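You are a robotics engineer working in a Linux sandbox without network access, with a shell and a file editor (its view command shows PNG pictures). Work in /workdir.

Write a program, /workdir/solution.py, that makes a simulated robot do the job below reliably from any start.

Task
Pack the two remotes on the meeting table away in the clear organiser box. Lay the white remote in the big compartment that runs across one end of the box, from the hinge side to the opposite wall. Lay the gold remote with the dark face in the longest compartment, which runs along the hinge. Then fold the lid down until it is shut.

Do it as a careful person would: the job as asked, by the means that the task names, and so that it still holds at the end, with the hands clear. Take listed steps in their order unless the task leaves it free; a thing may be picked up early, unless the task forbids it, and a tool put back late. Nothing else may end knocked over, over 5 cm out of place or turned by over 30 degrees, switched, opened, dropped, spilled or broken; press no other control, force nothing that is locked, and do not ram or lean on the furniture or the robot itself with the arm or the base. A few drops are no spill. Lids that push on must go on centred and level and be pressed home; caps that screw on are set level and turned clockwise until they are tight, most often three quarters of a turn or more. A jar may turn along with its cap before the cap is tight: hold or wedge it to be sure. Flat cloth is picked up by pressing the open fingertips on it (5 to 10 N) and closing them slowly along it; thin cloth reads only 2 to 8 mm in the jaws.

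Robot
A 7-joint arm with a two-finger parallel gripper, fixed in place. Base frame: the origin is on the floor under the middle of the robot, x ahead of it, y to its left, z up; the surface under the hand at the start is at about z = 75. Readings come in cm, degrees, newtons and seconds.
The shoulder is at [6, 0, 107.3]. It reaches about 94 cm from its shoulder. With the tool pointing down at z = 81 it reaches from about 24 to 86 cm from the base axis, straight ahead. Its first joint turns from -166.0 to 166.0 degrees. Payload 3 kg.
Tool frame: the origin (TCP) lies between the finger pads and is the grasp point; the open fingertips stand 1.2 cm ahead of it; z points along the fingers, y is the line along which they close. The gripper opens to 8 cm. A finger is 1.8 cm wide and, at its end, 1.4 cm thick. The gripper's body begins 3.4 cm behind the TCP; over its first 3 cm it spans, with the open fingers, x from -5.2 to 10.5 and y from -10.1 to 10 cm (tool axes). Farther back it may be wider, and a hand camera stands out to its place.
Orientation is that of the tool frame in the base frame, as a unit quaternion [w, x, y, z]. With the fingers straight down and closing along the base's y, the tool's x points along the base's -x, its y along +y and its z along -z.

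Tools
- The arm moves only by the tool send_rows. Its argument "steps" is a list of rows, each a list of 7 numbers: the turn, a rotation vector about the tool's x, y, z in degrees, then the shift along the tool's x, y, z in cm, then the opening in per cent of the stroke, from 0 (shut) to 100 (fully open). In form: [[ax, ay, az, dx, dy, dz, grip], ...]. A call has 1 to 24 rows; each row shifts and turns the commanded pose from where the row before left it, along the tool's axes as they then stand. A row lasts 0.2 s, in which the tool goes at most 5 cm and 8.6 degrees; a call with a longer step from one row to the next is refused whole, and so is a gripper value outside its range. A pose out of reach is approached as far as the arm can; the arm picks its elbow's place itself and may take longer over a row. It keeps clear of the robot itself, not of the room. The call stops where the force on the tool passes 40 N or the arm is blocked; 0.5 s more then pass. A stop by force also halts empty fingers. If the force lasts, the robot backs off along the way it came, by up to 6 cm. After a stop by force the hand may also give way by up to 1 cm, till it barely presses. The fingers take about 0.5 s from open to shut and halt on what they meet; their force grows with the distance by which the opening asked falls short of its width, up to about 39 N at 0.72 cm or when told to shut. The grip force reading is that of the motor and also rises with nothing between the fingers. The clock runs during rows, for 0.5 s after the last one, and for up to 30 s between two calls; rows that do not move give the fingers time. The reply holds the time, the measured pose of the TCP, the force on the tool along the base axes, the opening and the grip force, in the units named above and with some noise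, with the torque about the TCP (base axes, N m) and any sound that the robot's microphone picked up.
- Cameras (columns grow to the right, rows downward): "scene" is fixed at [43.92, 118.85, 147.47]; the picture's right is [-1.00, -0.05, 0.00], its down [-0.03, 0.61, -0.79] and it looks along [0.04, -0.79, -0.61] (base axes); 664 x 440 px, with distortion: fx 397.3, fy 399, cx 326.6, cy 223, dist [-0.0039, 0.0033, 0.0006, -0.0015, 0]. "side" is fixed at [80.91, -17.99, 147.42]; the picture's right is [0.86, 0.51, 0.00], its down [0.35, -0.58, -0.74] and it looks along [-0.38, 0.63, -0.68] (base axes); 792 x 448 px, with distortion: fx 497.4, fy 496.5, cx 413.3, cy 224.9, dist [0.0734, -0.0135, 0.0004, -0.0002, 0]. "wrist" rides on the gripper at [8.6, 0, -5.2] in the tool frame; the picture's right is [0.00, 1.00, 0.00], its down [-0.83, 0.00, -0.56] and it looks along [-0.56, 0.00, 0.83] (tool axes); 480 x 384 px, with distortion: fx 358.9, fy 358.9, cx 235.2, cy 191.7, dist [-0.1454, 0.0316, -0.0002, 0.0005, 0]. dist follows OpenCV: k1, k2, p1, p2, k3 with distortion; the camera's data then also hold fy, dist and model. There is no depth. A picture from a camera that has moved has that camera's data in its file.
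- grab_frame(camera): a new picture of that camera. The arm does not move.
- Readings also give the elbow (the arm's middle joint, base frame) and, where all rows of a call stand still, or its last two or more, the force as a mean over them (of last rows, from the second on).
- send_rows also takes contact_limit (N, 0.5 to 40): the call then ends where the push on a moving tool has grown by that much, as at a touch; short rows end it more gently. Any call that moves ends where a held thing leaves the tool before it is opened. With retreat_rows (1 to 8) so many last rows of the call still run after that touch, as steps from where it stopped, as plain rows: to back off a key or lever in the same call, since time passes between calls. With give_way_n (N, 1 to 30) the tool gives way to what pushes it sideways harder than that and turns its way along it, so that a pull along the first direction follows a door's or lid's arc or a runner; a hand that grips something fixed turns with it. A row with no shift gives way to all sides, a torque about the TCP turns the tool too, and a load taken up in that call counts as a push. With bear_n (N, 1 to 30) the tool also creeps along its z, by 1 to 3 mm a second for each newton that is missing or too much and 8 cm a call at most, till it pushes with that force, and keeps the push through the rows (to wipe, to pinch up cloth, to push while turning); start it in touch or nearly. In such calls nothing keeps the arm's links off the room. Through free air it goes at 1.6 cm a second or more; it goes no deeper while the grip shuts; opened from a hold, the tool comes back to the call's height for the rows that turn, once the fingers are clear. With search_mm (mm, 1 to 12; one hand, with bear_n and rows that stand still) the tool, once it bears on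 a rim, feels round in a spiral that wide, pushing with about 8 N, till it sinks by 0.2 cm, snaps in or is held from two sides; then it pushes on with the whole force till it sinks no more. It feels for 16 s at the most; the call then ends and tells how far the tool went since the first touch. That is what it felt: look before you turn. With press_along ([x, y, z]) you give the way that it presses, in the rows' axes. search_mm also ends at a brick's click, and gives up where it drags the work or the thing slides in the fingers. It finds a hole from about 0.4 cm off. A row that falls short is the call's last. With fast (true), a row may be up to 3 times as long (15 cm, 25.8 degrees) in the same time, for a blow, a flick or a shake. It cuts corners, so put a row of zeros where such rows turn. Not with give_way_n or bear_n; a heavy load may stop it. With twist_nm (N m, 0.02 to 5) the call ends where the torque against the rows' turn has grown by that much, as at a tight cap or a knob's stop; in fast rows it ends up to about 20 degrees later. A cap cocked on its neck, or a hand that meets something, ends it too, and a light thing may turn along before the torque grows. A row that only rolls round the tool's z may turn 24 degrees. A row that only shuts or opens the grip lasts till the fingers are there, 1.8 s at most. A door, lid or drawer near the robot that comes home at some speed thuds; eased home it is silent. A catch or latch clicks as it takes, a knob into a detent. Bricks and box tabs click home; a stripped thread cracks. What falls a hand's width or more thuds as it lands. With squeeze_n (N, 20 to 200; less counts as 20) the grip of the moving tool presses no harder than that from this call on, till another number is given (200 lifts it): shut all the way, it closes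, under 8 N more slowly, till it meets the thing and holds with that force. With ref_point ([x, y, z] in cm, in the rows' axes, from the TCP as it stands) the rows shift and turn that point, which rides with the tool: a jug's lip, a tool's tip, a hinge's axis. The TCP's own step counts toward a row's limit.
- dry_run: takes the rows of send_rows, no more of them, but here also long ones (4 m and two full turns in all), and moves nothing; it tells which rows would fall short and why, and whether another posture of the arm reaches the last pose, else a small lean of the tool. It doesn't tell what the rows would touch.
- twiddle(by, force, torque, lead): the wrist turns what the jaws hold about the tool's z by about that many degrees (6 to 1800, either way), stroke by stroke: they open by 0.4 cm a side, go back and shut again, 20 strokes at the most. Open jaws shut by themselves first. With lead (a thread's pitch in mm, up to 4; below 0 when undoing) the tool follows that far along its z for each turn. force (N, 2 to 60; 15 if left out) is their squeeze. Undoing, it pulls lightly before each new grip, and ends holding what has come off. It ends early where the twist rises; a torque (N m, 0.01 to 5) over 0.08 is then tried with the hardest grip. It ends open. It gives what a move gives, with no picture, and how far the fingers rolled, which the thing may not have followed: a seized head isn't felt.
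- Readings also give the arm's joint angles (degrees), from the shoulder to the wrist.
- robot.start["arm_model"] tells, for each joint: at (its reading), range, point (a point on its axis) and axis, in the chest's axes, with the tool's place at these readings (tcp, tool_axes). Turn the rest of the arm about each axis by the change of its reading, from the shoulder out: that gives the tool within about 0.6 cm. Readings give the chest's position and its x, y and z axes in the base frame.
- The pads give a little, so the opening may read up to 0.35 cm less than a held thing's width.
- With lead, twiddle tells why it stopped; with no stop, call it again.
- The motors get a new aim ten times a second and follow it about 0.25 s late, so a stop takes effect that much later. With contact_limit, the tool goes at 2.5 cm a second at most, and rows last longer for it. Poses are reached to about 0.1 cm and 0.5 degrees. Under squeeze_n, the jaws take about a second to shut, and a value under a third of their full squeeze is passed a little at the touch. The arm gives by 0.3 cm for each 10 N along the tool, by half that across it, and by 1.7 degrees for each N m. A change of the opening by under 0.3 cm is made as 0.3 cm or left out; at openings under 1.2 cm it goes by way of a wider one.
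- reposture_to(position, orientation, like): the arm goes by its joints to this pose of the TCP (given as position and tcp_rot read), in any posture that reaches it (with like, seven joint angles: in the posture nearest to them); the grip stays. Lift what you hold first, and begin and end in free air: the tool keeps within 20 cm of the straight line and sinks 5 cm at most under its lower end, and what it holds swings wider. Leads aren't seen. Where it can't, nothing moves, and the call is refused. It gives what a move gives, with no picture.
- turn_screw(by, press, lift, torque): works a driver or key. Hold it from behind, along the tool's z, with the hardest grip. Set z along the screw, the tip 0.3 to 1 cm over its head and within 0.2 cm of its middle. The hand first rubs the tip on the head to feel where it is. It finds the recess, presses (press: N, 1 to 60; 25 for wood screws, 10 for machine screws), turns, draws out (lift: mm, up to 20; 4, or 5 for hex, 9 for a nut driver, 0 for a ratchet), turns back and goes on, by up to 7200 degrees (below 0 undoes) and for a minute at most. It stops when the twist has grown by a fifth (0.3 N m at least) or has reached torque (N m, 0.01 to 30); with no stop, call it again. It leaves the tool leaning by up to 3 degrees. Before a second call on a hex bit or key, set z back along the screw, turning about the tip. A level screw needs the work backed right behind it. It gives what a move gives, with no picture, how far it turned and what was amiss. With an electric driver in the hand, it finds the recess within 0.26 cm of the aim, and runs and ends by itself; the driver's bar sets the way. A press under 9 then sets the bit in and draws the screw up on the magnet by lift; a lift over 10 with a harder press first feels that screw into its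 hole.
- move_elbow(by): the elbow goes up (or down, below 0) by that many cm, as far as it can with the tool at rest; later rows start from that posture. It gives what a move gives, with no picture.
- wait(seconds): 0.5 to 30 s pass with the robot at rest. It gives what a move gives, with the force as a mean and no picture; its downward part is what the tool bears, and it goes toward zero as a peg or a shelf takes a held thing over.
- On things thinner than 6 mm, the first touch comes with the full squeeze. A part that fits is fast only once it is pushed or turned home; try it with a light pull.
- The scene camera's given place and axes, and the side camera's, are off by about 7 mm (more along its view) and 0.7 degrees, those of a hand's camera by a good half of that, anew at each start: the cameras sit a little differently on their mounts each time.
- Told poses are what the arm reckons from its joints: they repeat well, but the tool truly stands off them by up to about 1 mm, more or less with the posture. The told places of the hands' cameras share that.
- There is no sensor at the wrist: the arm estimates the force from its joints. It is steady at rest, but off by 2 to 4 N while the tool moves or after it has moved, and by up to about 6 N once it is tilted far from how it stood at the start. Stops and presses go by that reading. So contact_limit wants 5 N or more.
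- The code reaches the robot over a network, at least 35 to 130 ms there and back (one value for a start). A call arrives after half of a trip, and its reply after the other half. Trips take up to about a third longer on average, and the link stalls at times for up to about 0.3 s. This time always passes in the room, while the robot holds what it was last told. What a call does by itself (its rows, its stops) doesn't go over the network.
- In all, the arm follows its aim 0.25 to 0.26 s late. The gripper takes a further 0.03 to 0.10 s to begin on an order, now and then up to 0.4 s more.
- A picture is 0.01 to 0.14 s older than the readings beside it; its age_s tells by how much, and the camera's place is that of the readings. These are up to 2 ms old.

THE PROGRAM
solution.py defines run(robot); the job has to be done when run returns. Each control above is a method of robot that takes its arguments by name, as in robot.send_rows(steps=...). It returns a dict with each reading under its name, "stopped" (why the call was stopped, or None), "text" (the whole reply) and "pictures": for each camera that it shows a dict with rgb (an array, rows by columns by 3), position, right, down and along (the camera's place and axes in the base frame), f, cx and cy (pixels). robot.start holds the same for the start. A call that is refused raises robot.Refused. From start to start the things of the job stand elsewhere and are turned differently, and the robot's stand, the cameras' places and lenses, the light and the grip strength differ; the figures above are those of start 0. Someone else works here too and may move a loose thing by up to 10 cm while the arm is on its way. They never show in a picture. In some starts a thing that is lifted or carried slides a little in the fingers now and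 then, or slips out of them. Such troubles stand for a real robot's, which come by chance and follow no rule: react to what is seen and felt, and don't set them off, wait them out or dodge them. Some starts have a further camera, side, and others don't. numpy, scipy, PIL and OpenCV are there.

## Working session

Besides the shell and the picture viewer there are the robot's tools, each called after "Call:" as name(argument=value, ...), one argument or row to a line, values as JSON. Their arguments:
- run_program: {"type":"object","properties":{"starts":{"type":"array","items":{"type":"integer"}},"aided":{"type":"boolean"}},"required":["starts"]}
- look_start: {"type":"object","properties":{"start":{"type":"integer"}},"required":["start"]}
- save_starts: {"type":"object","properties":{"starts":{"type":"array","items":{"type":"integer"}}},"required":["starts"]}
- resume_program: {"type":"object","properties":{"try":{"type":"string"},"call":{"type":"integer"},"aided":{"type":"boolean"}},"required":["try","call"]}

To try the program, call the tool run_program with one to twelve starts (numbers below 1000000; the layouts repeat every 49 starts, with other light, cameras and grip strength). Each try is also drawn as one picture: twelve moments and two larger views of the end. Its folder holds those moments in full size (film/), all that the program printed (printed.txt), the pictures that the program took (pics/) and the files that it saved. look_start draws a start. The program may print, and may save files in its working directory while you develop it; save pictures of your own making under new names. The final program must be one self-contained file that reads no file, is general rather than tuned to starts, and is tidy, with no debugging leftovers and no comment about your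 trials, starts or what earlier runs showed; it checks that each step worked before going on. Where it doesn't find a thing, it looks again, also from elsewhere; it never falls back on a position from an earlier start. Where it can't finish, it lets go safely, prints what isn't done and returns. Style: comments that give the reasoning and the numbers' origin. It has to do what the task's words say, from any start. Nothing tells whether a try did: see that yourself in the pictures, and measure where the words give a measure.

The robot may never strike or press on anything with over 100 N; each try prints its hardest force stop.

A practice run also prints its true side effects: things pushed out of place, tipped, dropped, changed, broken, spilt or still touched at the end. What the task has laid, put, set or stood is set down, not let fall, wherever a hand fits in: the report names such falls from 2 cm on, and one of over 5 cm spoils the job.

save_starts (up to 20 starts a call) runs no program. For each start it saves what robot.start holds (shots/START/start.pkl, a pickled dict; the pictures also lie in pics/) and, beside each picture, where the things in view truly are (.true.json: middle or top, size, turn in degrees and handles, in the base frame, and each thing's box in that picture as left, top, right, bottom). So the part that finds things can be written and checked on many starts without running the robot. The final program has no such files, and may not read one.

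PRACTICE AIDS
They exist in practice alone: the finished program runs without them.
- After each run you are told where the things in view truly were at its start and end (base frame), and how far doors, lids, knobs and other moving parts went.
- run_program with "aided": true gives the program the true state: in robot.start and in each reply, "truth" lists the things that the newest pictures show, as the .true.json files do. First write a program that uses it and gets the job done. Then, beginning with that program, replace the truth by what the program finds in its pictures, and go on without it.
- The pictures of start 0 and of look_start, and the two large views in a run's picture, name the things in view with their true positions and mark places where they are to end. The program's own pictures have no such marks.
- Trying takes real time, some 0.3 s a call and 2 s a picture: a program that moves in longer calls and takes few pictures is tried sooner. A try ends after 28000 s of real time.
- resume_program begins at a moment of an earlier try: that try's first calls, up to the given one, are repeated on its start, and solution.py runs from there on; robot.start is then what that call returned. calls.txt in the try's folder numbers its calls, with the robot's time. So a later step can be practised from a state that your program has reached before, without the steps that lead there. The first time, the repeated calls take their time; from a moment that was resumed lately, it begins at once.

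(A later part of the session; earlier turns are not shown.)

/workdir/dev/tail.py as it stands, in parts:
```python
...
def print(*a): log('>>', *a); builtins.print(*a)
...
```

Call:
run_program(
  starts=[260,261,262,263,264,265,266,267,268,269,270,271],
)

```text
start 260: the program ran to its end; ended at 554 s after 256 calls; force stops 0; side effects: gold remote was let fall 4 cm into its place; picture: runs/084_start260/film.png
truly, at the start (base frame, cm): white office remote middle [14.7, 74.5, 75.9], turned 6.0 degrees; organiser's left compartment top [42.3, 53.7, 75.2], turned 0.0 degrees; gold remote middle [57.7, 27.7, 75.9], turned 90.0 degrees; organiser's long back compartment top [59.2, 58.2, 75.2], turned 0.0 degrees; organiser lid middle [54.0, 64.1, 90.4], turned to 86.0 degrees (shut 0.0, open 191.0); organiser latch middle [54.0, 62.0, 101.0], turned to 26.0 degrees (shut 0.0, open 80.0)
truly, at the end (base frame, cm): white office remote middle [42.4, 53.3, 76.1], turned 0.0 degrees; organiser's left compartment top [42.3, 53.7, 75.2], turned 0.0 degrees; gold remote middle [62.6, 57.3, 76.1], turned 96.0 degrees; organiser's long back compartment top [59.1, 58.1, 75.2], turned 0.0 degrees; organiser lid middle [54.0, 53.6, 81.3], turned to -0.0 degrees (shut 0.0, open 191.0); organiser latch middle [54.0, 42.9, 80.0], turned to 26.0 degrees (shut 0.0, open 80.0); lock key middle [43.7, 49.3, 77.1], slid to -0.0 (shut 0.0, open 0.1); clean key middle [42.4, 49.3, 77.1], slid to -0.0 (shut 0.0, open 0.1); light key middle [43.7, 50.4, 77.1], slid to -0.0 (shut 0.0, open 0.1); timer key middle [41.1, 49.3, 77.1], slid to -0.0 (shut 0.0, open 0.1); quiet key middle [42.4, 50.4, 77.1], slid to -0.0 (shut 0.0, open 0.1); turbo key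 middle [43.7, 51.5, 77.1], slid to -0.0 (shut 0.0, open 0.1); eco key middle [41.1, 50.4, 77.1], slid to -0.0 (shut 0.0, open 0.1); sleep key middle [42.4, 51.5, 77.1], slid to -0.0 (shut 0.0, open 0.1); swing key middle [41.1, 51.5, 77.1], slid to -0.0 (shut 0.0, open 0.1); fan key middle [43.3, 52.8, 77.1], slid to -0.0 (shut 0.0, open 0.1)
truly, parts that move: organiser lid turns from 0 (shut) to 191 (open) degrees: 86 at the start, -0 to 86 on the way, -0 at the end; organiser latch turns from 0 (shut) to 80 (open) degrees: 26 at the start, 26 to 26 on the way, 26 at the end; minus key slides from 0 (shut) to 1 (open) mm: -0 at the start, -0 to -0 on the way, -0 at the end; power key slides from 0 (shut) to 1 (open) mm: -0 at the start, -0 to -0 on the way, -0 at the end; turbo key slides from 0 (shut) to 1 (open) mm: -0 at the start, -0 to -0 on the way, -0 at the end; fan key slides from 0 (shut) to 1 (open) mm: -0 at the start, -0 to -0 on the way, -0 at the end; light key slides from 0 (shut) to 1 (open) mm: -0 at the start, -0 to -0 on the way, -0 at the end; sleep key slides from 0 (shut) to 1 (open) mm: -0 at the start, -0 to -0 on the way, -0 at the end
Mishap: stopped in row 6: the held thing left the tool; the commanded pose is now the measured one
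Mishap: stopped in row 9: the held thing left the tool; the commanded pose is now the measured one
Mishap: stopped in row 5: the held thing left the tool; the commanded pose is now the measured one
Mishap: stopped in row 4: the held thing left the tool; the commanded pose is now the measured one
Mishap: stopped in row 5: the held thing left the tool; the commanded pose is now the measured one

start 261: the program ran to its end; ended at 651 s after 296 calls; force stops 0; side effects: none; picture: runs/084_start261/film.png
truly, at the start (base frame, cm): white office remote middle [77.8, 47.9, 75.9], turned -34.0 degrees; organiser's left compartment top [58.7, 47.7, 75.2], turned -90.0 degrees; gold remote middle [41.0, 40.2, 75.9], turned -161.0 degrees; organiser's long back compartment top [63.2, 30.8, 75.2], turned -90.0 degrees; organiser lid middle [69.1, 36.0, 90.4], turned to 86.0 degrees (shut 0.0, open 191.0); organiser latch middle [67.0, 36.0, 101.0], turned to 26.0 degrees (shut 0.0, open 80.0); power key middle [40.2, 39.1, 76.9], slid to -0.0 (shut 0.0, open 0.1); fan key middle [41.3, 39.4, 76.9], slid to -0.0 (shut 0.0, open 0.1); turbo key middle [39.8, 40.1, 76.9], slid to -0.0 (shut 0.0, open 0.1); mode key middle [42.4, 39.8, 76.9], slid to -0.0 (shut 0.0, open 0.1); sleep key middle [40.9, 40.5, 76.9], slid to -0.0 (shut 0.0, open 0.1); light key middle [39.5, 41.0, 76.9], slid to -0.0 (shut 0.0, open 0.1); quiet key middle [40.6, 41.4, 76.9], slid to -0.0 (shut 0.0, open 0.1); lock key middle [39.2, 41.9, 76.9], slid to -0.0 (shut 0.0, open 0.1); clean key middle [40.3, 42.3, 76.9], slid to -0.0 (shut 0.0, open 0.1); plus key middle [39.1, 43.1, 76.9], slid to -0.0 (shut 0.0, open 0.1)
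truly, at the end (base frame, cm): white office remote middle [60.5, 47.6, 76.1], turned 88.0 degrees; organiser's left compartment top [61.1, 47.7, 75.2], turned -92.0 degrees; gold remote middle [64.3, 31.9, 76.1], turned 172.0 degrees; organiser's long back compartment top [64.9, 30.7, 75.2], turned -92.0 degrees; organiser lid middle [71.0, 35.6, 90.4], turned to 85.6 degrees (shut 0.0, open 191.0); organiser latch middle [68.8, 35.7, 101.0], turned to 25.9 degrees (shut 0.0, open 80.0); organiser box middle [60.4, 36.0, 77.7], turned -92.0 degrees; power key middle [63.0, 31.2, 77.1], slid to -0.0 (shut 0.0, open 0.1); turbo key middle [63.2, 32.3, 77.1], slid to -0.0 (shut 0.0, open 0.1); light key middle [63.3, 33.3, 77.1], slid to -0.0 (shut 0.0, open 0.1); fan key middle [64.1, 31.0, 77.1], slid to -0.0 (shut 0.0, open 0.1); lock key middle [63.4, 34.2, 77.1], slid to -0.0 (shut 0.0, open 0.1); sleep key middle [64.3, 32.2, 77.1], slid to -0.0 (shut 0.0, open 0.1); quiet key middle [64.4, 33.1, 77.1], slid to -0.0 (shut 0.0, open 0.1); plus key middle [63.8, 35.3, 77.1], slid to -0.0 (shut 0.0, open 0.1); clean key middle [64.6, 34.1, 77.1], slid to -0.0 (shut 0.0, open 0.1)
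truly, parts that move: organiser lid turns from 0 (shut) to 191 (open) degrees: 86 at the start, -0 to 86 on the way, 85.6 at the end; organiser latch turns from 0 (shut) to 80 (open) degrees: 26 at the start, 25.9 to 26 on the way, 25.9 at the end; power key slides from 0 (shut) to 1 (open) mm: -0 at the start, -0 to -0 on the way, -0 at the end; fan key slides from 0 (shut) to 1 (open) mm: -0 at the start, -0 to -0 on the way, -0 at the end; turbo key slides from 0 (shut) to 1 (open) mm: -0 at the start, -0 to -0 on the way, -0 at the end; mode key slides from 0 (shut) to 1 (open) mm: -0 at the start, -0 to -0 on the way, -0 at the end; sleep key slides from 0 (shut) to 1 (open) mm: -0 at the start, -0 to -0 on the way, -0 at the end; light key slides from 0 (shut) to 1 (open) mm: -0 at the start, -0 to -0 on the way, -0 at the end
Giving up: the lid does not follow the hand
Not done: the lid is not shut

start 262: the program ran to its end; ended at 202 s after 117 calls; force stops 0; side effects: gold remote was let fall 4 cm into its place; picture: runs/084_start262/film.png
truly, at the start (base frame, cm): white office remote middle [69.3, 58.8, 75.9], turned 76.0 degrees; organiser's left compartment top [58.7, 47.7, 75.2], turned -90.0 degrees; gold remote middle [36.2, 18.3, 75.9], turned 4.0 degrees; organiser's long back compartment top [63.2, 30.8, 75.2], turned -90.0 degrees; organiser lid middle [69.1, 36.0, 90.4], turned to 86.0 degrees (shut 0.0, open 191.0); plus key middle [37.3, 15.1, 76.9], slid to -0.0 (shut 0.0, open 0.1); minus key middle [35.5, 15.0, 76.9], slid to -0.0 (shut 0.0, open 0.1); lock key middle [37.5, 16.2, 76.9], slid to -0.0 (shut 0.0, open 0.1); clean key middle [36.3, 16.1, 76.9], slid to -0.0 (shut 0.0, open 0.1); light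 key middle [37.4, 17.2, 76.9], slid to -0.0 (shut 0.0, open 0.1); timer key middle [35.2, 16.1, 76.9], slid to -0.0 (shut 0.0, open 0.1); quiet key middle [36.3, 17.1, 76.9], slid to -0.0 (shut 0.0, open 0.1); eco key middle [35.1, 17.0, 76.9], slid to -0.0 (shut 0.0, open 0.1); turbo key middle [37.4, 18.1, 76.9], slid to -0.0 (shut 0.0, open 0.1); sleep key middle [36.2, 18.0, 76.9], slid to -0.0 (shut 0.0, open 0.1); organiser latch middle [67.0, 36.0, 101.0], turned to 26.0 degrees (shut 0.0, open 80.0)
truly, at the end (base frame, cm): white office remote middle [58.4, 47.6, 76.1], turned 90.0 degrees; organiser's left compartment top [58.8, 47.7, 75.2], turned -90.0 degrees; gold remote middle [62.7, 31.5, 76.1], turned -7.0 degrees; organiser's long back compartment top [63.2, 30.8, 75.2], turned -90.0 degrees; organiser lid middle [58.7, 36.0, 81.3], turned to -0.0 degrees (shut 0.0, open 191.0); organiser latch middle [48.1, 36.0, 80.0], turned to 26.0 degrees (shut 0.0, open 80.0); organiser box middle [58.5, 36.0, 77.7], turned -90.0 degrees; minus key middle [61.5, 28.3, 77.1], slid to -0.0 (shut 0.0, open 0.1); eco key middle [61.5, 30.4, 77.1], slid to -0.0 (shut 0.0, open 0.1); swing key middle [61.6, 31.3, 77.1], slid to -0.0 (shut 0.0, open 0.1); mode key middle [61.7, 32.5, 77.1], slid to -0.0 (shut 0.0, open 0.1); quiet key middle [62.6, 30.3, 77.1], slid to -0.0 (shut 0.0, open 0.1); sleep key middle [62.7, 31.2, 77.1], slid to -0.0 (shut 0.0, open 0.1); fan key middle [62.8, 32.4, 77.1], slid to -0.0 (shut 0.0, open 0.1); plus key middle [63.3, 28.1, 77.1], slid to -0.0 (shut 0.0, open 0.1); lock key middle [63.6, 29.2, 77.1], slid to -0.0 (shut 0.0, open 0.1)
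truly, parts that move: organiser lid turns from 0 (shut) to 191 (open) degrees: 86 at the start, -0 to 86 on the way, -0 at the end; plus key slides from 0 (shut) to 1 (open) mm: -0 at the start, -0 to -0 on the way, -0 at the end; minus key slides from 0 (shut) to 1 (open) mm: -0 at the start, -0 to -0 on the way, -0 at the end; lock key slides from 0 (shut) to 1 (open) mm: -0 at the start, -0 to -0 on the way, -0 at the end; clean key slides from 0 (shut) to 1 (open) mm: -0 at the start, -0 to -0 on the way, -0 at the end; light key slides from 0 (shut) to 1 (open) mm: -0 at the start, -0 to -0 on the way, -0 at the end; timer key slides from 0 (shut) to 1 (open) mm: -0 at the start, -0 to -0 on the way, -0 at the end; quiet key slides from 0 (shut) to 1 (open) mm: -0 at the start, -0 to -0 on the way, -0 at the end

start 263: the program ran to its end; ended at 346 s after 200 calls; force stops 0; side effects: gold remote was let fall 4 cm into its place; picture: runs/084_start263/film.png
truly, at the start (base frame, cm): white office remote middle [46.3, 70.4, 75.9], turned 36.0 degrees; organiser's left compartment top [58.7, 37.7, 75.2], turned -90.0 degrees; gold remote middle [39.1, 3.6, 75.9], turned 177.0 degrees; organiser's long back compartment top [63.2, 20.8, 75.2], turned -90.0 degrees; organiser lid middle [69.1, 26.0, 90.4], turned to 86.0 degrees (shut 0.0, open 191.0); organiser latch middle [67.0, 26.0, 101.0], turned to 26.0 degrees (shut 0.0, open 80.0)
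truly, at the end (base frame, cm): white office remote middle [58.5, 37.5, 76.1], turned 90.0 degrees; organiser's left compartment top [58.8, 37.7, 75.2], turned -90.0 degrees; gold remote middle [62.7, 22.6, 76.1], turned -5.0 degrees; organiser's long back compartment top [63.2, 20.8, 75.2], turned -90.0 degrees; organiser lid middle [58.8, 26.0, 81.3], turned to -0.0 degrees (shut 0.0, open 191.0); organiser latch middle [48.1, 26.0, 80.0], turned to 26.0 degrees (shut 0.0, open 80.0); organiser box middle [58.5, 26.0, 77.7], turned -90.0 degrees; timer key middle [61.4, 20.5, 77.1], slid to -0.0 (shut 0.0, open 0.1); minus key middle [61.5, 19.4, 77.1], slid to -0.0 (shut 0.0, open 0.1); mode key middle [61.7, 23.6, 77.1], slid to -0.0 (shut 0.0, open 0.1); quiet key middle [62.6, 21.4, 77.1], slid to -0.0 (shut 0.0, open 0.1); sleep key middle [62.7, 22.3, 77.1], slid to -0.0 (shut 0.0, open 0.1); fan key middle [62.8, 23.5, 77.1], slid to -0.0 (shut 0.0, open 0.1); plus key middle [63.3, 19.3, 77.1], slid to -0.0 (shut 0.0, open 0.1); lock key middle [63.7, 20.3, 77.1], slid to -0.0 (shut 0.0, open 0.1); power key middle [63.9, 23.4, 77.1], slid to -0.0 (shut 0.0, open 0.1)
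truly, parts that move: organiser lid turns from 0 (shut) to 191 (open) degrees: 86 at the start, -0 to 86 on the way, -0 at the end; organiser latch turns from 0 (shut) to 80 (open) degrees: 26 at the start, 26 to 26 on the way, 26 at the end; minus key slides from 0 (shut) to 1 (open) mm: -0 at the start, -0 to -0 on the way, -0 at the end; plus key slides from 0 (shut) to 1 (open) mm: -0 at the start, -0 to -0 on the way, -0 at the end; timer key slides from 0 (shut) to 1 (open) mm: -0 at the start, -0 to -0 on the way, -0 at the end; clean key slides from 0 (shut) to 1 (open) mm: -0 at the start, -0 to -0 on the way, -0 at the end; eco key slides from 0 (shut) to 1 (open) mm: -0 at the start, -0 to -0 on the way, -0 at the end; lock key slides from 0 (shut) to 1 (open) mm: -0 at the start, -0 to -0 on the way, -0 at the end
Mishap: stopped in row 5: the held thing left the tool; the commanded pose is now the measured one
Mishap: stopped in row 8: the held thing left the tool; the commanded pose is now the measured one
Mishap: stopped in row 5: the held thing left the tool; the commanded pose is now the measured one
Mishap: stopped in row 8: the held thing left the tool; the commanded pose is now the measured one

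start 264: the program ran to its end; ended at 268 s after 126 calls; force stops 0; side effects: gold remote was let fall 4 cm into its place; picture: runs/084_start264/film.png
truly, at the start (base frame, cm): white office remote middle [54.3, 74.5, 75.9], turned 126.0 degrees; organiser's left compartment top [58.7, 42.7, 75.2], turned -90.0 degrees; gold remote middle [44.4, 28.6, 75.9], turned 3.0 degrees; organiser's long back compartment top [63.2, 25.8, 75.2], turned -90.0 degrees; organiser lid middle [69.1, 31.0, 90.4], turned to 86.0 degrees (shut 0.0, open 191.0); organiser latch middle [67.0, 31.0, 101.0], turned to 26.0 degrees (shut 0.0, open 80.0); swing key middle [43.3, 28.3, 76.9], slid to -0.0 (shut 0.0, open 0.1); eco key middle [43.3, 27.3, 76.9], slid to -0.0 (shut 0.0, open 0.1); mode key middle [43.2, 29.4, 76.9], slid to -0.0 (shut 0.0, open 0.1); timer key middle [43.4, 26.4, 76.9], slid to -0.0 (shut 0.0, open 0.1); sleep key middle [44.4, 28.3, 76.9], slid to -0.0 (shut 0.0, open 0.1); quiet key middle [44.5, 27.4, 76.9], slid to -0.0 (shut 0.0, open 0.1); fan key middle [44.4, 29.5, 76.9], slid to -0.0 (shut 0.0, open 0.1); minus key middle [43.7, 25.3, 76.9], slid to -0.0 (shut 0.0, open 0.1); clean key middle [44.5, 26.4, 76.9], slid to -0.0 (shut 0.0, open 0.1); turbo key middle [45.6, 28.4, 76.9], slid to -0.0 (shut 0.0, open 0.1)
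truly, at the end (base frame, cm): white office remote middle [58.7, 42.5, 76.1], turned 90.0 degrees; organiser's left compartment top [58.5, 42.7, 75.2], turned -90.0 degrees; gold remote middle [62.1, 26.6, 76.1], turned -5.0 degrees; organiser's long back compartment top [63.0, 25.8, 75.2], turned -90.0 degrees; organiser lid middle [58.5, 30.9, 81.3], turned to -0.0 degrees (shut 0.0, open 191.0); organiser latch middle [47.8, 30.9, 80.0], turned to 26.0 degrees (shut 0.0, open 80.0); organiser box middle [58.2, 30.9, 77.7], turned -90.0 degrees; timer key middle [60.8, 24.5, 77.1], slid to -0.0 (shut 0.0, open 0.1); minus key middle [60.9, 23.4, 77.1], slid to -0.0 (shut 0.0, open 0.1); mode key middle [61.0, 27.5, 77.1], slid to -0.0 (shut 0.0, open 0.1); clean key middle [61.9, 24.4, 77.1], slid to -0.0 (shut 0.0, open 0.1); fan key middle [62.2, 27.4, 77.1], slid to -0.0 (shut 0.0, open 0.1); plus key middle [62.7, 23.2, 77.1], slid to -0.0 (shut 0.0, open 0.1); lock key middle [63.1, 24.3, 77.1], slid to -0.0 (shut 0.0, open 0.1); light key middle [63.1, 25.2, 77.1], slid to -0.0 (shut 0.0, open 0.1); power key middle [63.3, 27.3, 77.1], slid to -0.0 (shut 0.0, open 0.1)
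truly, parts that move: organiser lid turns from 0 (shut) to 191 (open) degrees: 86 at the start, -0 to 86 on the way, -0 at the end; organiser latch turns from 0 (shut) to 80 (open) degrees: 26 at the start, 26 to 26 on the way, 26 at the end; swing key slides from 0 (shut) to 1 (open) mm: -0 at the start, -0 to -0 on the way, -0 at the end; eco key slides from 0 (shut) to 1 (open) mm: -0 at the start, -0 to -0 on the way, -0 at the end; mode key slides from 0 (shut) to 1 (open) mm: -0 at the start, -0 to -0 on the way, -0 at the end; timer key slides from 0 (shut) to 1 (open) mm: -0 at the start, -0 to -0 on the way, -0 at the end; sleep key slides from 0 (shut) to 1 (open) mm: -0 at the start, -0 to -0 on the way, -0 at the end; quiet key slides from 0 (shut) to 1 (open) mm: -0 at the start, -0 to -0 on the way, -0 at the end

start 265: the program ran to its end; ended at 248 s after 129 calls; force stops 0; side effects: gold remote was let fall 4 cm into its place; picture: runs/084_start265/film.png
truly, at the start (base frame, cm): white office remote middle [70.9, 60.6, 75.9], turned -28.0 degrees; organiser's left compartment top [58.7, 42.7, 75.2], turned -90.0 degrees; gold remote middle [39.8, 51.6, 75.9], turned -76.0 degrees; organiser's long back compartment top [63.2, 25.8, 75.2], turned -90.0 degrees; organiser lid middle [69.1, 31.0, 90.4], turned to 86.0 degrees (shut 0.0, open 191.0); minus key middle [36.3, 51.6, 76.9], slid to -0.0 (shut 0.0, open 0.1); plus key middle [36.8, 49.9, 76.9], slid to -0.0 (shut 0.0, open 0.1); mode key middle [40.3, 52.9, 76.9], slid to -0.0 (shut 0.0, open 0.1); fan key middle [40.6, 51.8, 76.9], slid to -0.0 (shut 0.0, open 0.1); power key middle [40.9, 50.7, 76.9], slid to -0.0 (shut 0.0, open 0.1)
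truly, at the end (base frame, cm): white office remote middle [58.0, 42.5, 76.1], turned -90.0 degrees; organiser's left compartment top [58.5, 42.7, 75.2], turned -90.0 degrees; gold remote middle [62.5, 25.9, 76.1], turned 170.0 degrees; organiser's long back compartment top [63.0, 25.8, 75.2], turned -90.0 degrees; organiser lid middle [58.5, 31.0, 81.3], turned to -0.0 degrees (shut 0.0, open 191.0); organiser latch middle [47.8, 30.9, 80.0], turned to 26.0 degrees (shut 0.0, open 80.0); organiser box middle [58.3, 31.0, 77.7], turned -90.0 degrees; power key middle [61.2, 25.3, 77.1], slid to -0.0 (shut 0.0, open 0.1); turbo key middle [61.4, 26.4, 77.1], slid to -0.0 (shut 0.0, open 0.1); light key middle [61.6, 27.4, 77.1], slid to -0.0 (shut 0.0, open 0.1); lock key middle [61.7, 28.3, 77.1], slid to -0.0 (shut 0.0, open 0.1); fan key middle [62.3, 25.1, 77.1], slid to -0.0 (shut 0.0, open 0.1); sleep key middle [62.5, 26.2, 77.1], slid to -0.0 (shut 0.0, open 0.1); plus key middle [62.2, 29.3, 77.1], slid to -0.0 (shut 0.0, open 0.1); quiet key middle [62.7, 27.2, 77.1], slid to -0.0 (shut 0.0, open 0.1); clean key middle [62.9, 28.1, 77.1], slid to -0.0 (shut 0.0, open 0.1)
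truly, parts that move: organiser lid turns from 0 (shut) to 191 (open) degrees: 86 at the start, -0 to 86 on the way, -0 at the end; minus key slides from 0 (shut) to 1 (open) mm: -0 at the start, -0 to -0 on the way, -0 at the end; plus key slides from 0 (shut) to 1 (open) mm: -0 at the start, -0 to -0 on the way, -0 at the end; mode key slides from 0 (shut) to 1 (open) mm: -0 at the start, -0 to -0 on the way, -0 at the end; fan key slides from 0 (shut) to 1 (open) mm: -0 at the start, -0 to -0 on the way, -0 at the end; power key slides from 0 (shut) to 1 (open) mm: -0 at the start, -0 to -0 on the way, -0 at the end; organiser latch turns from 0 (shut) to 80 (open) degrees: 26 at the start, 26 to 26 on the way, 26 at the end; turbo key slides from 0 (shut) to 1 (open) mm: -0 at the start, -0 to -0 on the way, -0 at the end

start 266: the program ran to its end; ended at 202 s after 104 calls; force stops 0; side effects: none; picture: runs/084_start266/film.png
truly, at the start (base frame, cm): white office remote middle [57.3, 71.4, 75.9], turned -18.0 degrees; organiser's left compartment top [53.7, 42.7, 75.2], turned -90.0 degrees; gold remote middle [37.9, 27.8, 75.9], turned 12.0 degrees; organiser's long back compartment top [58.2, 25.8, 75.2], turned -90.0 degrees; organiser lid middle [64.1, 31.0, 90.4], turned to 86.0 degrees (shut 0.0, open 191.0); organiser latch middle [62.0, 31.0, 101.0], turned to 26.0 degrees (shut 0.0, open 80.0); minus key middle [37.7, 24.3, 76.9], slid to -0.0 (shut 0.0, open 0.1); plus key middle [39.5, 24.7, 76.9], slid to -0.0 (shut 0.0, open 0.1); timer key middle [37.2, 25.4, 76.9], slid to -0.0 (shut 0.0, open 0.1); clean key middle [38.4, 25.6, 76.9], slid to -0.0 (shut 0.0, open 0.1); lock key middle [39.5, 25.8, 76.9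], slid to -0.0 (shut 0.0, open 0.1); eco key middle [37.0, 26.3, 76.9], slid to -0.0 (shut 0.0, open 0.1); quiet key middle [38.2, 26.5, 76.9], slid to -0.0 (shut 0.0, open 0.1); light key middle [39.3, 26.8, 76.9], slid to -0.0 (shut 0.0, open 0.1); swing key middle [36.8, 27.2, 76.9], slid to -0.0 (shut 0.0, open 0.1); sleep key middle [38.0, 27.5, 76.9], slid to -0.0 (shut 0.0, open 0.1)
truly, at the end (base frame, cm): white office remote middle [53.4, 42.7, 76.1], turned -89.0 degrees; organiser's left compartment top [53.8, 42.7, 75.2], turned -90.0 degrees; gold remote middle [57.4, 28.2, 76.1], turned -4.0 degrees; organiser's long back compartment top [58.3, 25.8, 75.2], turned -90.0 degrees; organiser lid middle [53.8, 31.0, 81.3], turned to -0.0 degrees (shut 0.0, open 191.0); organiser latch middle [43.1, 31.0, 80.0], turned to 26.0 degrees (shut 0.0, open 80.0); organiser box middle [53.5, 31.0, 77.7], turned -90.0 degrees; timer key middle [56.1, 26.1, 77.1], slid to -0.0 (shut 0.0, open 0.1); minus key middle [56.2, 24.9, 77.1], slid to -0.0 (shut 0.0, open 0.1); eco key middle [56.2, 27.0, 77.1], slid to -0.0 (shut 0.0, open 0.1); swing key middle [56.2, 28.0, 77.1], slid to -0.0 (shut 0.0, open 0.1); mode key middle [56.3, 29.1, 77.1], slid to -0.0 (shut 0.0, open 0.1); clean key middle [57.2, 26.0, 77.1], slid to -0.0 (shut 0.0, open 0.1); sleep key middle [57.4, 27.9, 77.1], slid to -0.0 (shut 0.0, open 0.1); plus key middle [58.0, 24.8, 77.1], slid to -0.0 (shut 0.0, open 0.1); fan key middle [57.5, 29.0, 77.1], slid to -0.0 (shut 0.0, open 0.1)
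truly, parts that move: organiser lid turns from 0 (shut) to 191 (open) degrees: 86 at the start, -0 to 86 on the way, -0 at the end; organiser latch turns from 0 (shut) to 80 (open) degrees: 26 at the start, 26 to 26 on the way, 26 at the end; minus key slides from 0 (shut) to 1 (open) mm: -0 at the start, -0 to -0 on the way, -0 at the end; plus key slides from 0 (shut) to 1 (open) mm: -0 at the start, -0 to -0 on the way, -0 at the end; timer key slides from 0 (shut) to 1 (open) mm: -0 at the start, -0 to -0 on the way, -0 at the end; clean key slides from 0 (shut) to 1 (open) mm: -0 at the start, -0 to -0 on the way, -0 at the end; lock key slides from 0 (shut) to 1 (open) mm: -0 at the start, -0 to -0 on the way, -0 at the end; eco key slides from 0 (shut) to 1 (open) mm: -0 at the start, -0 to -0 on the way, -0 at the end

start 267: the program ran to its end; ended at 194 s after 101 calls; force stops 0; side effects: gold remote was let fall 3 cm into its place; picture: runs/084_start267/film.png
truly, at the start (base frame, cm): white office remote middle [37.1, 68.8, 75.9], turned -43.0 degrees; organiser's left compartment top [58.7, 42.7, 75.2], turned -90.0 degrees; gold remote middle [40.1, 44.1, 75.9], turned -81.0 degrees; organiser's long back compartment top [63.2, 25.8, 75.2], turned -90.0 degrees; organiser lid middle [69.1, 31.0, 90.4], turned to 86.0 degrees (shut 0.0, open 191.0); organiser latch middle [67.0, 31.0, 101.0], turned to 26.0 degrees (shut 0.0, open 80.0); lock key middle [38.1, 42.6, 76.9], slid to -0.0 (shut 0.0, open 0.1); light key middle [39.0, 42.8, 76.9], slid to -0.0 (shut 0.0, open 0.1); plus key middle [36.9, 42.7, 76.9], slid to -0.0 (shut 0.0, open 0.1); turbo key middle [39.9, 42.9, 76.9], slid to -0.0 (shut 0.0, open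 0.1); power key middle [41.1, 43.1, 76.9], slid to -0.0 (shut 0.0, open 0.1); clean key middle [37.9, 43.7, 76.9], slid to -0.0 (shut 0.0, open 0.1); quiet key middle [38.8, 43.9, 76.9], slid to -0.0 (shut 0.0, open 0.1); sleep key middle [39.8, 44.0, 76.9], slid to -0.0 (shut 0.0, open 0.1); organiser box middle [58.5, 31.0, 77.7], turned -90.0 degrees; fan key middle [40.9, 44.2, 76.9], slid to -0.0 (shut 0.0, open 0.1)
truly, at the end (base frame, cm): white office remote middle [57.9, 42.4, 76.1], turned -91.0 degrees; organiser's left compartment top [58.6, 42.6, 75.2], turned -90.0 degrees; gold remote middle [62.7, 27.0, 76.1], turned 174.0 degrees; organiser's long back compartment top [63.1, 25.8, 75.2], turned -90.0 degrees; organiser lid middle [58.6, 30.9, 81.3], turned to -0.0 degrees (shut 0.0, open 191.0); organiser latch middle [47.9, 30.9, 80.0], turned to 26.0 degrees (shut 0.0, open 80.0); organiser box middle [58.4, 30.9, 77.7], turned -90.0 degrees; power key middle [61.5, 26.3, 77.1], slid to -0.0 (shut 0.0, open 0.1); light key middle [61.7, 28.4, 77.1], slid to -0.0 (shut 0.0, open 0.1); fan key middle [62.6, 26.1, 77.1], slid to -0.0 (shut 0.0, open 0.1); sleep key middle [62.8, 27.3, 77.1], slid to -0.0 (shut 0.0, open 0.1); plus key middle [62.2, 30.4, 77.1], slid to -0.0 (shut 0.0, open 0.1); mode key middle [63.8, 26.0, 77.1], slid to -0.0 (shut 0.0, open 0.1); minus key middle [64.0, 30.2, 77.1], slid to -0.0 (shut 0.0, open 0.1); lock key middle [53.9, 41.2, 77.1], slid to -0.0 (shut 0.0, open 0.1); light key middle [55.0, 41.2, 77.1], slid to -0.0 (shut 0.0, open 0.1)
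truly, parts that move: organiser lid turns from 0 (shut) to 191 (open) degrees: 86 at the start, -0 to 86.1 on the way, -0 at the end; organiser latch turns from 0 (shut) to 80 (open) degrees: 26 at the start, 26 to 26 on the way, 26 at the end; lock key slides from 0 (shut) to 1 (open) mm: -0 at the start, -0 to -0 on the way, -0 at the end; light key slides from 0 (shut) to 1 (open) mm: -0 at the start, -0 to -0 on the way, -0 at the end; plus key slides from 0 (shut) to 1 (open) mm: -0 at the start, -0 to -0 on the way, -0 at the end; turbo key slides from 0 (shut) to 1 (open) mm: -0 at the start, -0 to -0 on the way, -0 at the end; power key slides from 0 (shut) to 1 (open) mm: -0 at the start, -0 to -0 on the way, -0 at the end; clean key slides from 0 (shut) to 1 (open) mm: -0 at the start, -0 to -0 on the way, -0 at the end

start 268: the program ran to its end; ended at 316 s after 154 calls; force stops 0; side effects: gold remote was let fall 4 cm into its place; picture: runs/084_start268/film.png
truly, at the start (base frame, cm): white office remote middle [36.5, 54.3, 75.9], turned -135.0 degrees; organiser's left compartment top [60.8, 29.3, 75.2], turned -45.0 degrees; gold remote middle [46.4, 9.2, 75.9], turned 33.0 degrees; organiser's long back compartment top [75.9, 20.5, 75.2], turned -45.0 degrees; organiser lid middle [76.4, 28.4, 90.4], turned to 86.0 degrees (shut 0.0, open 191.0); organiser latch middle [75.0, 26.9, 101.0], turned to 26.0 degrees (shut 0.0, open 80.0); power key middle [46.9, 10.5, 76.9], slid to -0.0 (shut 0.0, open 0.1); turbo key middle [47.5, 9.5, 76.9], slid to -0.0 (shut 0.0, open 0.1); light key middle [48.1, 8.7, 76.9], slid to -0.0 (shut 0.0, open 0.1); fan key middle [45.9, 9.9, 76.9], slid to -0.0 (shut 0.0, open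 0.1); lock key middle [48.6, 7.9, 76.9], slid to -0.0 (shut 0.0, open 0.1); sleep key middle [46.6, 8.9, 76.9], slid to -0.0 (shut 0.0, open 0.1); quiet key middle [47.1, 8.1, 76.9], slid to -0.0 (shut 0.0, open 0.1); plus key middle [49.0, 6.9, 76.9], slid to -0.0 (shut 0.0, open 0.1); clean key middle [47.6, 7.3, 76.9], slid to -0.0 (shut 0.0, open 0.1); mode key middle [45.0, 9.2, 76.9], slid to -0.0 (shut 0.0, open 0.1)
truly, at the end (base frame, cm): white office remote middle [60.7, 28.8, 76.1], turned 135.0 degrees; organiser's left compartment top [60.8, 29.3, 75.2], turned -45.0 degrees; gold remote middle [76.7, 18.9, 76.1], turned 39.0 degrees; organiser's long back compartment top [75.9, 20.5, 75.2], turned -45.0 degrees; organiser lid middle [69.1, 21.0, 81.3], turned to -0.0 degrees (shut 0.0, open 191.0); organiser latch middle [61.6, 13.4, 80.0], turned to 26.0 degrees (shut 0.0, open 80.0); minus key middle [60.9, 26.9, 77.1], slid to -0.0 (shut 0.0, open 0.1); power key middle [59.8, 27.9, 77.1], slid to -0.0 (shut 0.0, open 0.1); plus key middle [58.7, 29.0, 77.1], slid to -0.0 (shut 0.0, open 0.1); mode key middle [61.6, 28.5, 77.1], slid to -0.0 (shut 0.0, open 0.1); organiser box middle [68.9, 20.8, 77.7], turned -45.0 degrees; fan key middle [60.3, 29.8, 77.1], slid to -0.0 (shut 0.0, open 0.1); swing key middle [62.8, 29.2, 77.1], slid to -0.0 (shut 0.0, open 0.1); sleep key middle [61.9, 30.1, 77.1], slid to -0.0 (shut 0.0, open 0.1); eco key middle [63.6, 29.9, 77.1], slid to -0.0 (shut 0.0, open 0.1); turbo key middle [61.0, 31.0, 77.1], slid to -0.0 (shut 0.0, open 0.1)
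truly, parts that move: organiser lid turns from 0 (shut) to 191 (open) degrees: 86 at the start, -0 to 86.1 on the way, -0 at the end; organiser latch turns from 0 (shut) to 80 (open) degrees: 26 at the start, 26 to 26 on the way, 26 at the end; power key slides from 0 (shut) to 1 (open) mm: -0 at the start, -0 to -0 on the way, -0 at the end; turbo key slides from 0 (shut) to 1 (open) mm: -0 at the start, -0 to -0 on the way, -0 at the end; light key slides from 0 (shut) to 1 (open) mm: -0 at the start, -0 to -0 on the way, -0 at the end; fan key slides from 0 (shut) to 1 (open) mm: -0 at the start, -0 to -0 on the way, -0 at the end; lock key slides from 0 (shut) to 1 (open) mm: -0 at the start, -0 to -0 on the way, -0 at the end; sleep key slides from 0 (shut) to 1 (open) mm: -0 at the start, -0 to -0 on the way, -0 at the end
Mishap: stopped in row 3: the held thing left the tool; the commanded pose is now the measured one
Mishap: the box has been moved

start 269: the program ran to its end; ended at 430 s after 206 calls; force stops 0; side effects: gold remote was let fall 4 cm into its place; picture: runs/084_start269/film.png
truly, at the start (base frame, cm): white office remote middle [76.2, 46.8, 75.9], turned -17.0 degrees; organiser's left compartment top [58.7, 42.7, 75.2], turned -90.0 degrees; gold remote middle [37.3, 45.0, 75.9], turned -89.0 degrees; organiser's long back compartment top [63.2, 25.8, 75.2], turned -90.0 degrees; organiser lid middle [69.1, 31.0, 90.4], turned to 86.0 degrees (shut 0.0, open 191.0); organiser latch middle [67.0, 31.0, 101.0], turned to 26.0 degrees (shut 0.0, open 80.0)
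truly, at the end (base frame, cm): white office remote middle [59.5, 42.6, 76.1], turned -91.0 degrees; organiser's left compartment top [59.4, 42.8, 75.2], turned -91.0 degrees; gold remote middle [62.9, 25.7, 76.1], turned 175.0 degrees; organiser's long back compartment top [63.6, 25.8, 75.2], turned -91.0 degrees; organiser lid middle [59.2, 31.1, 81.3], turned to -0.0 degrees (shut 0.0, open 191.0); organiser latch middle [48.5, 31.2, 80.0], turned to 25.9 degrees (shut 0.0, open 80.0); organiser box middle [58.9, 31.1, 77.7], turned -91.0 degrees; power key middle [61.6, 24.9, 77.1], slid to -0.0 (shut 0.0, open 0.1); turbo key middle [61.7, 26.0, 77.1], slid to -0.0 (shut 0.0, open 0.1); light key middle [61.8, 27.0, 77.1], slid to -0.0 (shut 0.0, open 0.1); lock key middle [61.9, 27.9, 77.1], slid to -0.0 (shut 0.0, open 0.1); fan key middle [62.8, 24.8, 77.1], slid to -0.0 (shut 0.0, open 0.1); plus key middle [62.2, 29.0, 77.1], slid to -0.0 (shut 0.0, open 0.1); quiet key middle [63.0, 26.9, 77.1], slid to -0.0 (shut 0.0, open 0.1); clean key middle [63.0, 27.8, 77.1], slid to -0.0 (shut 0.0, open 0.1); mode key middle [63.9, 24.7, 77.1], slid to -0.0 (shut 0.0, open 0.1)
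truly, parts that move: organiser lid turns from 0 (shut) to 191 (open) degrees: 86 at the start, -0 to 86 on the way, -0 at the end; organiser latch turns from 0 (shut) to 80 (open) degrees: 26 at the start, 25.9 to 26 on the way, 25.9 at the end; power key slides from 0 (shut) to 1 (open) mm: -0 at the start, -0 to -0 on the way, -0 at the end; turbo key slides from 0 (shut) to 1 (open) mm: -0 at the start, -0 to -0 on the way, -0 at the end; light key slides from 0 (shut) to 1 (open) mm: -0 at the start, -0 to -0 on the way, -0 at the end; fan key slides from 0 (shut) to 1 (open) mm: -0 at the start, -0 to -0 on the way, -0 at the end; lock key slides from 0 (shut) to 1 (open) mm: -0 at the start, -0 to -0 on the way, -0 at the end; sleep key slides from 0 (shut) to 1 (open) mm: -0 at the start, -0 to -0 on the way, -0 at the end

start 270: the program ran to its end; ended at 170 s after 97 calls; force stops 0; side effects: gold remote was let fall 3 cm into its place; picture: runs/084_start270/film.png
truly, at the start (base frame, cm): white office remote middle [2.8, 69.7, 75.9], turned 140.0 degrees; organiser's left compartment top [14.8, 68.2, 75.2], turned -45.0 degrees; gold remote middle [19.7, 27.8, 75.9], turned -153.0 degrees; organiser's long back compartment top [29.9, 59.4, 75.2], turned -45.0 degrees; organiser lid middle [30.5, 67.3, 90.4], turned to 86.0 degrees (shut 0.0, open 191.0); organiser latch middle [29.0, 65.8, 101.0], turned to 26.0 degrees (shut 0.0, open 80.0)
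truly, at the end (base frame, cm): white office remote middle [15.0, 68.1, 76.1], turned 132.0 degrees; organiser's left compartment top [14.9, 68.2, 75.2], turned -45.0 degrees; gold remote middle [28.6, 59.9, 76.1], turned -143.0 degrees; organiser's long back compartment top [30.0, 59.4, 75.2], turned -45.0 degrees; organiser lid middle [23.2, 59.9, 81.3], turned to -0.0 degrees (shut 0.0, open 191.0); organiser latch middle [15.6, 52.4, 80.0], turned to 26.0 degrees (shut 0.0, open 80.0); organiser box middle [23.0, 59.7, 77.7], turned -45.0 degrees; power key middle [28.2, 58.5, 77.1], slid to -0.0 (shut 0.0, open 0.1); turbo key middle [27.5, 59.5, 77.1], slid to -0.0 (shut 0.0, open 0.1); light key middle [26.9, 60.2, 77.1], slid to -0.0 (shut 0.0, open 0.1); fan key middle [29.1, 59.2, 77.1], slid to -0.0 (shut 0.0, open 0.1); plus key middle [25.9, 62.0, 77.1], slid to -0.0 (shut 0.0, open 0.1); mode key middle [30.0, 59.9, 77.1], slid to -0.0 (shut 0.0, open 0.1); timer key middle [28.1, 62.4, 77.1], slid to -0.0 (shut 0.0, open 0.1); minus key middle [27.3, 63.1, 77.1], slid to -0.0 (shut 0.0, open 0.1); minus key middle [15.2, 66.2, 77.1], slid to -0.0 (shut 0.0, open 0.1)
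truly, parts that move: organiser lid turns from 0 (shut) to 191 (open) degrees: 86 at the start, -0 to 86.1 on the way, -0 at the end; organiser latch turns from 0 (shut) to 80 (open) degrees: 26 at the start, 26 to 26 on the way, 26 at the end; minus key slides from 0 (shut) to 1 (open) mm: -0 at the start, -0 to -0 on the way, -0 at the end; timer key slides from 0 (shut) to 1 (open) mm: -0 at the start, -0 to -0 on the way, -0 at the end; plus key slides from 0 (shut) to 1 (open) mm: -0 at the start, -0 to -0 on the way, -0 at the end; clean key slides from 0 (shut) to 1 (open) mm: -0 at the start, -0 to -0 on the way, -0 at the end; eco key slides from 0 (shut) to 1 (open) mm: -0 at the start, -0 to -0 on the way, -0 at the end; lock key slides from 0 (shut) to 1 (open) mm: -0 at the start, -0 to -0 on the way, -0 at the end

start 271: the program ran to its end; ended at 201 s after 100 calls; force stops 0; side effects: none; picture: runs/084_start271/film.png
truly, at the start (base frame, cm): white office remote middle [36.7, 65.7, 75.9], turned 59.0 degrees; organiser's left compartment top [53.7, 42.7, 75.2], turned -90.0 degrees; gold remote middle [36.6, 35.4, 75.9], turned -24.0 degrees; organiser's long back compartment top [58.2, 25.8, 75.2], turned -90.0 degrees; organiser lid middle [64.1, 31.0, 90.4], turned to 86.0 degrees (shut 0.0, open 191.0); organiser latch middle [62.0, 31.0, 101.0], turned to 26.0 degrees (shut 0.0, open 80.0); pen barrel middle [53.8, 2.1, 75.6], turned 146.0 degrees; pen barrel middle [51.2, 5.9, 75.6], turned 176.0 degrees; pen cap middle [56.1, 6.5, 75.8], turned 81.0 degrees; pen cap middle [58.1, 8.7, 75.8], turned -96.0 degrees
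truly, at the end (base frame, cm): white office remote middle [53.9, 42.5, 76.1], turned 90.0 degrees; organiser's left compartment top [53.7, 42.7, 75.2], turned -90.0 degrees; gold remote middle [57.8, 28.7, 76.1], turned 176.0 degrees; organiser's long back compartment top [58.2, 25.8, 75.2], turned -90.0 degrees; organiser lid middle [53.7, 31.0, 81.3], turned to -0.0 degrees (shut 0.0, open 191.0); organiser latch middle [43.0, 31.0, 80.0], turned to 26.0 degrees (shut 0.0, open 80.0); organiser box middle [53.5, 31.0, 77.7], turned -90.0 degrees; power key middle [56.6, 27.9, 77.1], slid to -0.0 (shut 0.0, open 0.1); turbo key middle [56.7, 29.1, 77.1], slid to -0.0 (shut 0.0, open 0.1); fan key middle [57.7, 27.8, 77.1], slid to -0.0 (shut 0.0, open 0.1); plus key middle [57.1, 32.0, 77.1], slid to -0.0 (shut 0.0, open 0.1); mode key middle [58.9, 27.7, 77.1], slid to -0.0 (shut 0.0, open 0.1); minus key middle [58.9, 31.9, 77.1], slid to -0.0 (shut 0.0, open 0.1); minus key middle [52.7, 41.0, 77.1], slid to -0.0 (shut 0.0, open 0.1); power key middle [52.7, 42.5, 77.1], slid to -0.0 (shut 0.0, open 0.1); mode key middle [54.3, 41.6, 77.1], slid to -0.0 (shut 0.0, open 0.1)
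truly, parts that move: organiser lid turns from 0 (shut) to 191 (open) degrees: 86 at the start, -0 to 86 on the way, -0 at the end; organiser latch turns from 0 (shut) to 80 (open) degrees: 26 at the start, 26 to 26 on the way, 26 at the end; plus key slides from 0 (shut) to 1 (open) mm: -0 at the start, -0 to -0 on the way, -0 at the end; lock key slides from 0 (shut) to 1 (open) mm: -0 at the start, -0 to -0 on the way, -0 at the end; light key slides from 0 (shut) to 1 (open) mm: -0 at the start, -0 to -0 on the way, -0 at the end; clean key slides from 0 (shut) to 1 (open) mm: -0 at the start, -0 to -0 on the way, -0 at the end; turbo key slides from 0 (shut) to 1 (open) mm: -0 at the start, -0 to -0 on the way, -0 at the end; minus key slides from 0 (shut) to 1 (open) mm: -0 at the start, -0 to -0 on the way, -0 at the end
```

View /workdir/runs/084_start261/film.png

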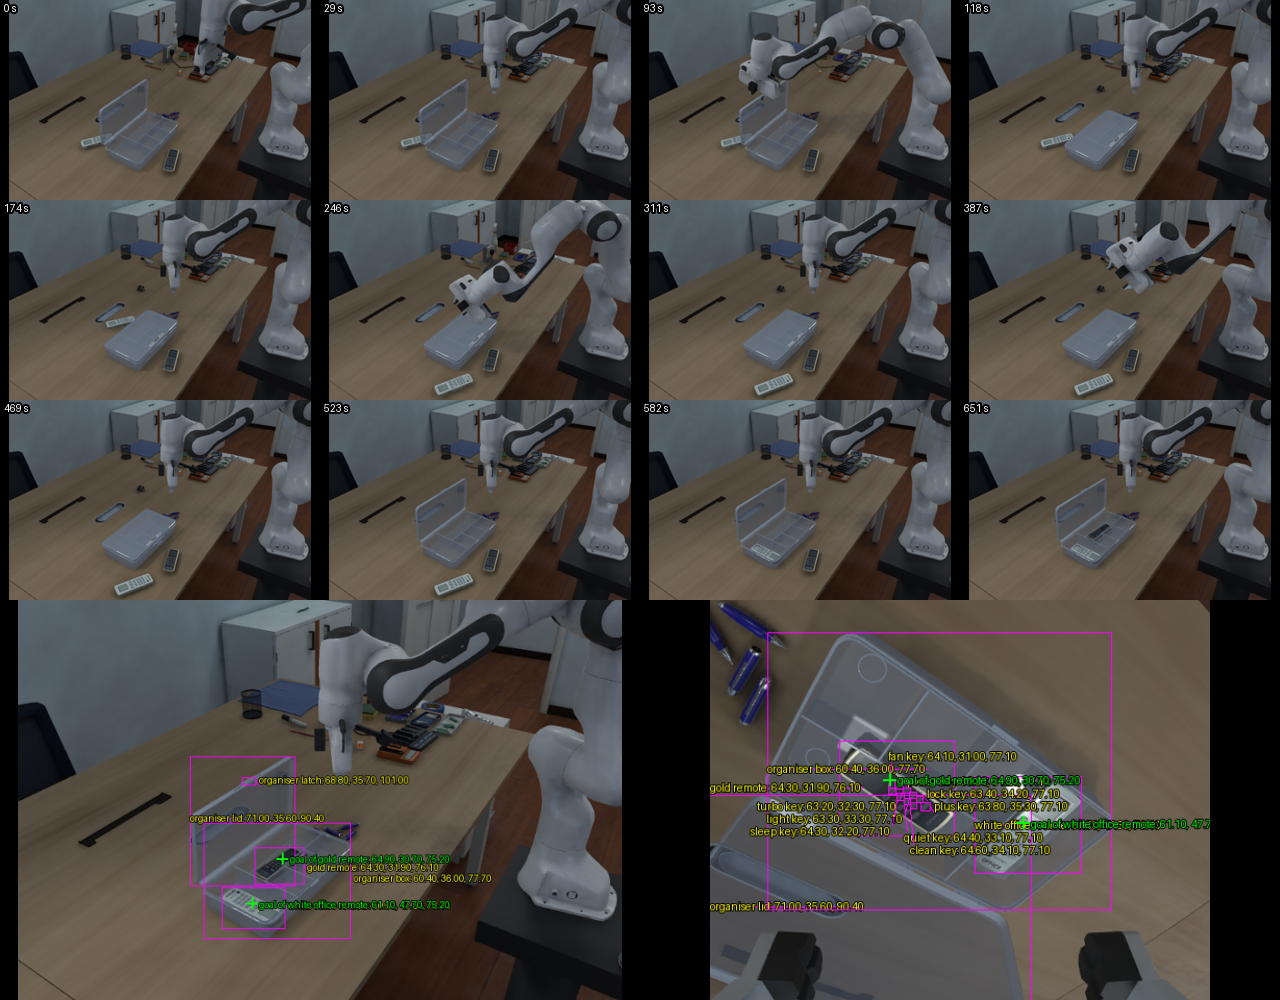

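```bash
cd /workdir/dev; cp ../solution.py good_084.py; rm -rf src_084; cp -r src src_084; cat ../runs/084_start261/calls.txt | awk '{printf "%s:%s:%s ",$1,$2,substr($4,1,4)}'
```

```text
1:0.9:send 2:1.0:grab 3:1.2:grab 4:8.3:send 5:8.4:grab 6:13.2:send 7:13.3:grab 8:18.4:send 9:20.1:send 10:20.2:grab 11:21.4:dry_ 12:24.3:send 13:25.1:send 14:25.3:grab 15:28.6:grab 16:28.8:grab 17:41.1:dry_ 18:43.4:send 19:43.6:grab 20:45.3:dry_ 21:48.8:send 22:49.0:grab 23:76.0:dry_ 24:79.5:send 25:80.3:send 26:80.5:grab 27:84.3:dry_ 28:85.4:send 29:87.7:repo 30:87.8:grab 31:88.0:grab 32:89.1:dry_ 33:90.1:send 34:91.4:send 35:93.2:send 36:98.3:send 37:102.8:send 38:107.8:send 39:109.1:send 40:109.3:dry_ 41:111.6:send 42:113.8:repo 43:114.0:dry_ 44:116.2:send 45:117.3:send 46:117.5:grab 47:118.1:grab 48:118.2:grab 49:131.2:dry_ 50:133.5:send 51:133.7:grab 52:136.8:dry_ 53:137.0:dry_ 54:138.0:send 55:138.2:dry_ 56:140.6:send 57:140.8:grab 58:142.0:send 59:143.6:send 60:146.0:send 61:151.5:send 62:154.2:send 63:155.8:send 64:156.0:dry_ 65:158.7:send 66:160.1:send 67:160.3:grab 68:160.9:grab 69:161.1:grab 70:173.5:dry_ 71:175.5:send 72:175.7:grab 73:178.0:dry_ 74:179.3:dry_ 75:180.3:send 76:180.6:dry_ 77:182.6:send 78:182.8:grab 79:184.8:send 80:186.6:send 81:188.2:send 82:188.3:grab 83:190.0:send 84:191.2:dry_ 85:196.3:send 86:198.6:send 87:200.1:send 88:201.8:send 89:202.0:dry_ 90:204.8:send 91:206.1:send 92:206.2:grab 93:206.8:grab 94:207.0:grab 95:220.2:dry_ 96:222.2:send 97:222.4:grab 98:226.6:dry_ 99:227.9:send 100:230.1:repo 101:230.2:grab 102:230.4:grab 103:231.3:dry_ 104:232.4:send 105:235.3:send 106:240.3:send 107:241.4:send 108:246.5:send 109:250.3:send 110:254.2:send 111:255.7:send 112:255.8:dry_ 113:258.5:send 114:259.5:send 115:259.7:grab 116:260.2:grab 117:260.4:grab 118:271.9:dry_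 119:274.0:send 120:274.2:grab 121:277.8:dry_ 122:279.1:send 123:281.2:repo 124:281.3:grab 125:281.5:grab 126:282.6:dry_ 127:283.7:send 128:286.5:send 129:291.6:send 130:292.6:send 131:297.7:send 132:301.6:send 133:305.4:send 134:306.9:send 135:307.1:dry_ 136:309.8:send 137:310.8:send 138:311.0:grab 139:311.5:grab 140:311.6:grab 141:323.6:dry_ 142:325.7:send 143:325.9:grab 144:329.7:dry_ 145:330.8:send 146:332.9:repo 147:333.1:grab 148:333.2:grab 149:334.2:dry_ 150:335.3:send 151:338.1:send 152:343.2:send 153:344.5:send 154:349.6:send 155:353.4:send 156:357.3:send 157:358.8:send 158:358.9:dry_ 159:361.7:send 160:362.8:send 161:362.9:grab 162:363.5:grab 163:363.7:grab 164:376.6:dry_ 165:378.7:send 166:378.9:grab 167:383.3:dry_ 168:384.4:send 169:386.5:repo 170:386.6:grab 171:386.8:grab 172:387.9:dry_ 173:388.9:send 174:391.8:send 175:396.8:send 176:398.1:send 177:403.2:send 178:407.2:send 179:411.1:send 180:412.6:send 181:412.7:dry_ 182:415.4:send 183:416.5:send 184:416.6:grab 185:417.2:grab 186:417.4:grab 187:430.1:dry_ 188:432.2:send 189:432.3:grab 190:436.2:dry_ 191:437.2:send 192:439.2:repo 193:439.4:grab 194:439.6:grab 195:440.6:dry_ 196:441.7:send 197:444.5:send 198:449.6:send 199:450.4:send 200:455.5:send 201:459.4:send 202:463.3:send 203:464.7:send 204:464.9:dry_ 205:467.6:send 206:468.6:send 207:468.8:grab 208:469.4:grab 209:469.5:grab 210:481.3:dry_ 211:483.4:send 212:483.5:grab 213:487.2:dry_ 214:488.3:send 215:490.2:repo 216:490.4:grab 217:490.6:grab 218:491.6:dry_ 219:492.7:send 220:495.5:send 221:500.6:send 222:501.4:send 223:506.5:send 224:510.4:send 225:514.1:send 226:515.6:send 227:515.8:dry_ 228:518.4:send 229:519.5:send 230:519.6:grab 231:522.8:grab 232:522.9:grab 233:534.7:dry_ 234:536.8:send 235:536.9:grab 236:539.8:dry_ 237:543.6:dry_ 238:544.6:send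 239:544.9:dry_ 240:546.7:send 241:546.9:grab 242:548.9:send 243:550.7:send 244:552.3:send 245:552.5:grab 246:554.1:send 247:554.3:grab 248:554.5:grab 249:555.5:grab 250:556.1:dry_ 251:561.3:send 252:562.2:send 253:562.4:grab 254:566.1:send 255:567.6:send 256:569.3:send 257:569.4:dry_ 258:571.7:send 259:574.9:repo 260:575.1:dry_ 261:577.4:send 262:578.4:send 263:578.6:grab 264:581.9:grab 265:582.1:grab 266:588.1:dry_ 267:589.7:send 268:589.8:grab 269:591.4:dry_ 270:594.8:send 271:595.0:grab 272:620.1:dry_ 273:622.1:dry_ 274:623.0:send 275:623.2:dry_ 276:625.1:send 277:625.3:grab 278:627.1:send 279:628.9:send 280:630.5:send 281:630.7:grab 282:632.3:send 283:632.5:grab 284:632.6:grab 285:633.6:grab 286:634.4:dry_ 287:637.5:send 288:639.5:send 289:639.7:grab 290:643.0:send 291:644.7:send 292:646.4:send 293:646.8:dry_ 294:650.0:send 295:651.0:send 296:651.3:grab 
```

```bash
cd /workdir/dev; cat > ../solution.py <<'E'
def show(r):
    print(r['text'][:330].replace('\n',' | '))
    for t in r.get('truth', []) or []:
        if 'organiser' in t['name']: print('   T', t)
def run(robot):
    show(robot.start)
    for cam in ('scene','side','wrist'):
        r = robot.grab_frame(camera=cam)
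    show(r)
E
```

```text
(no output)
```

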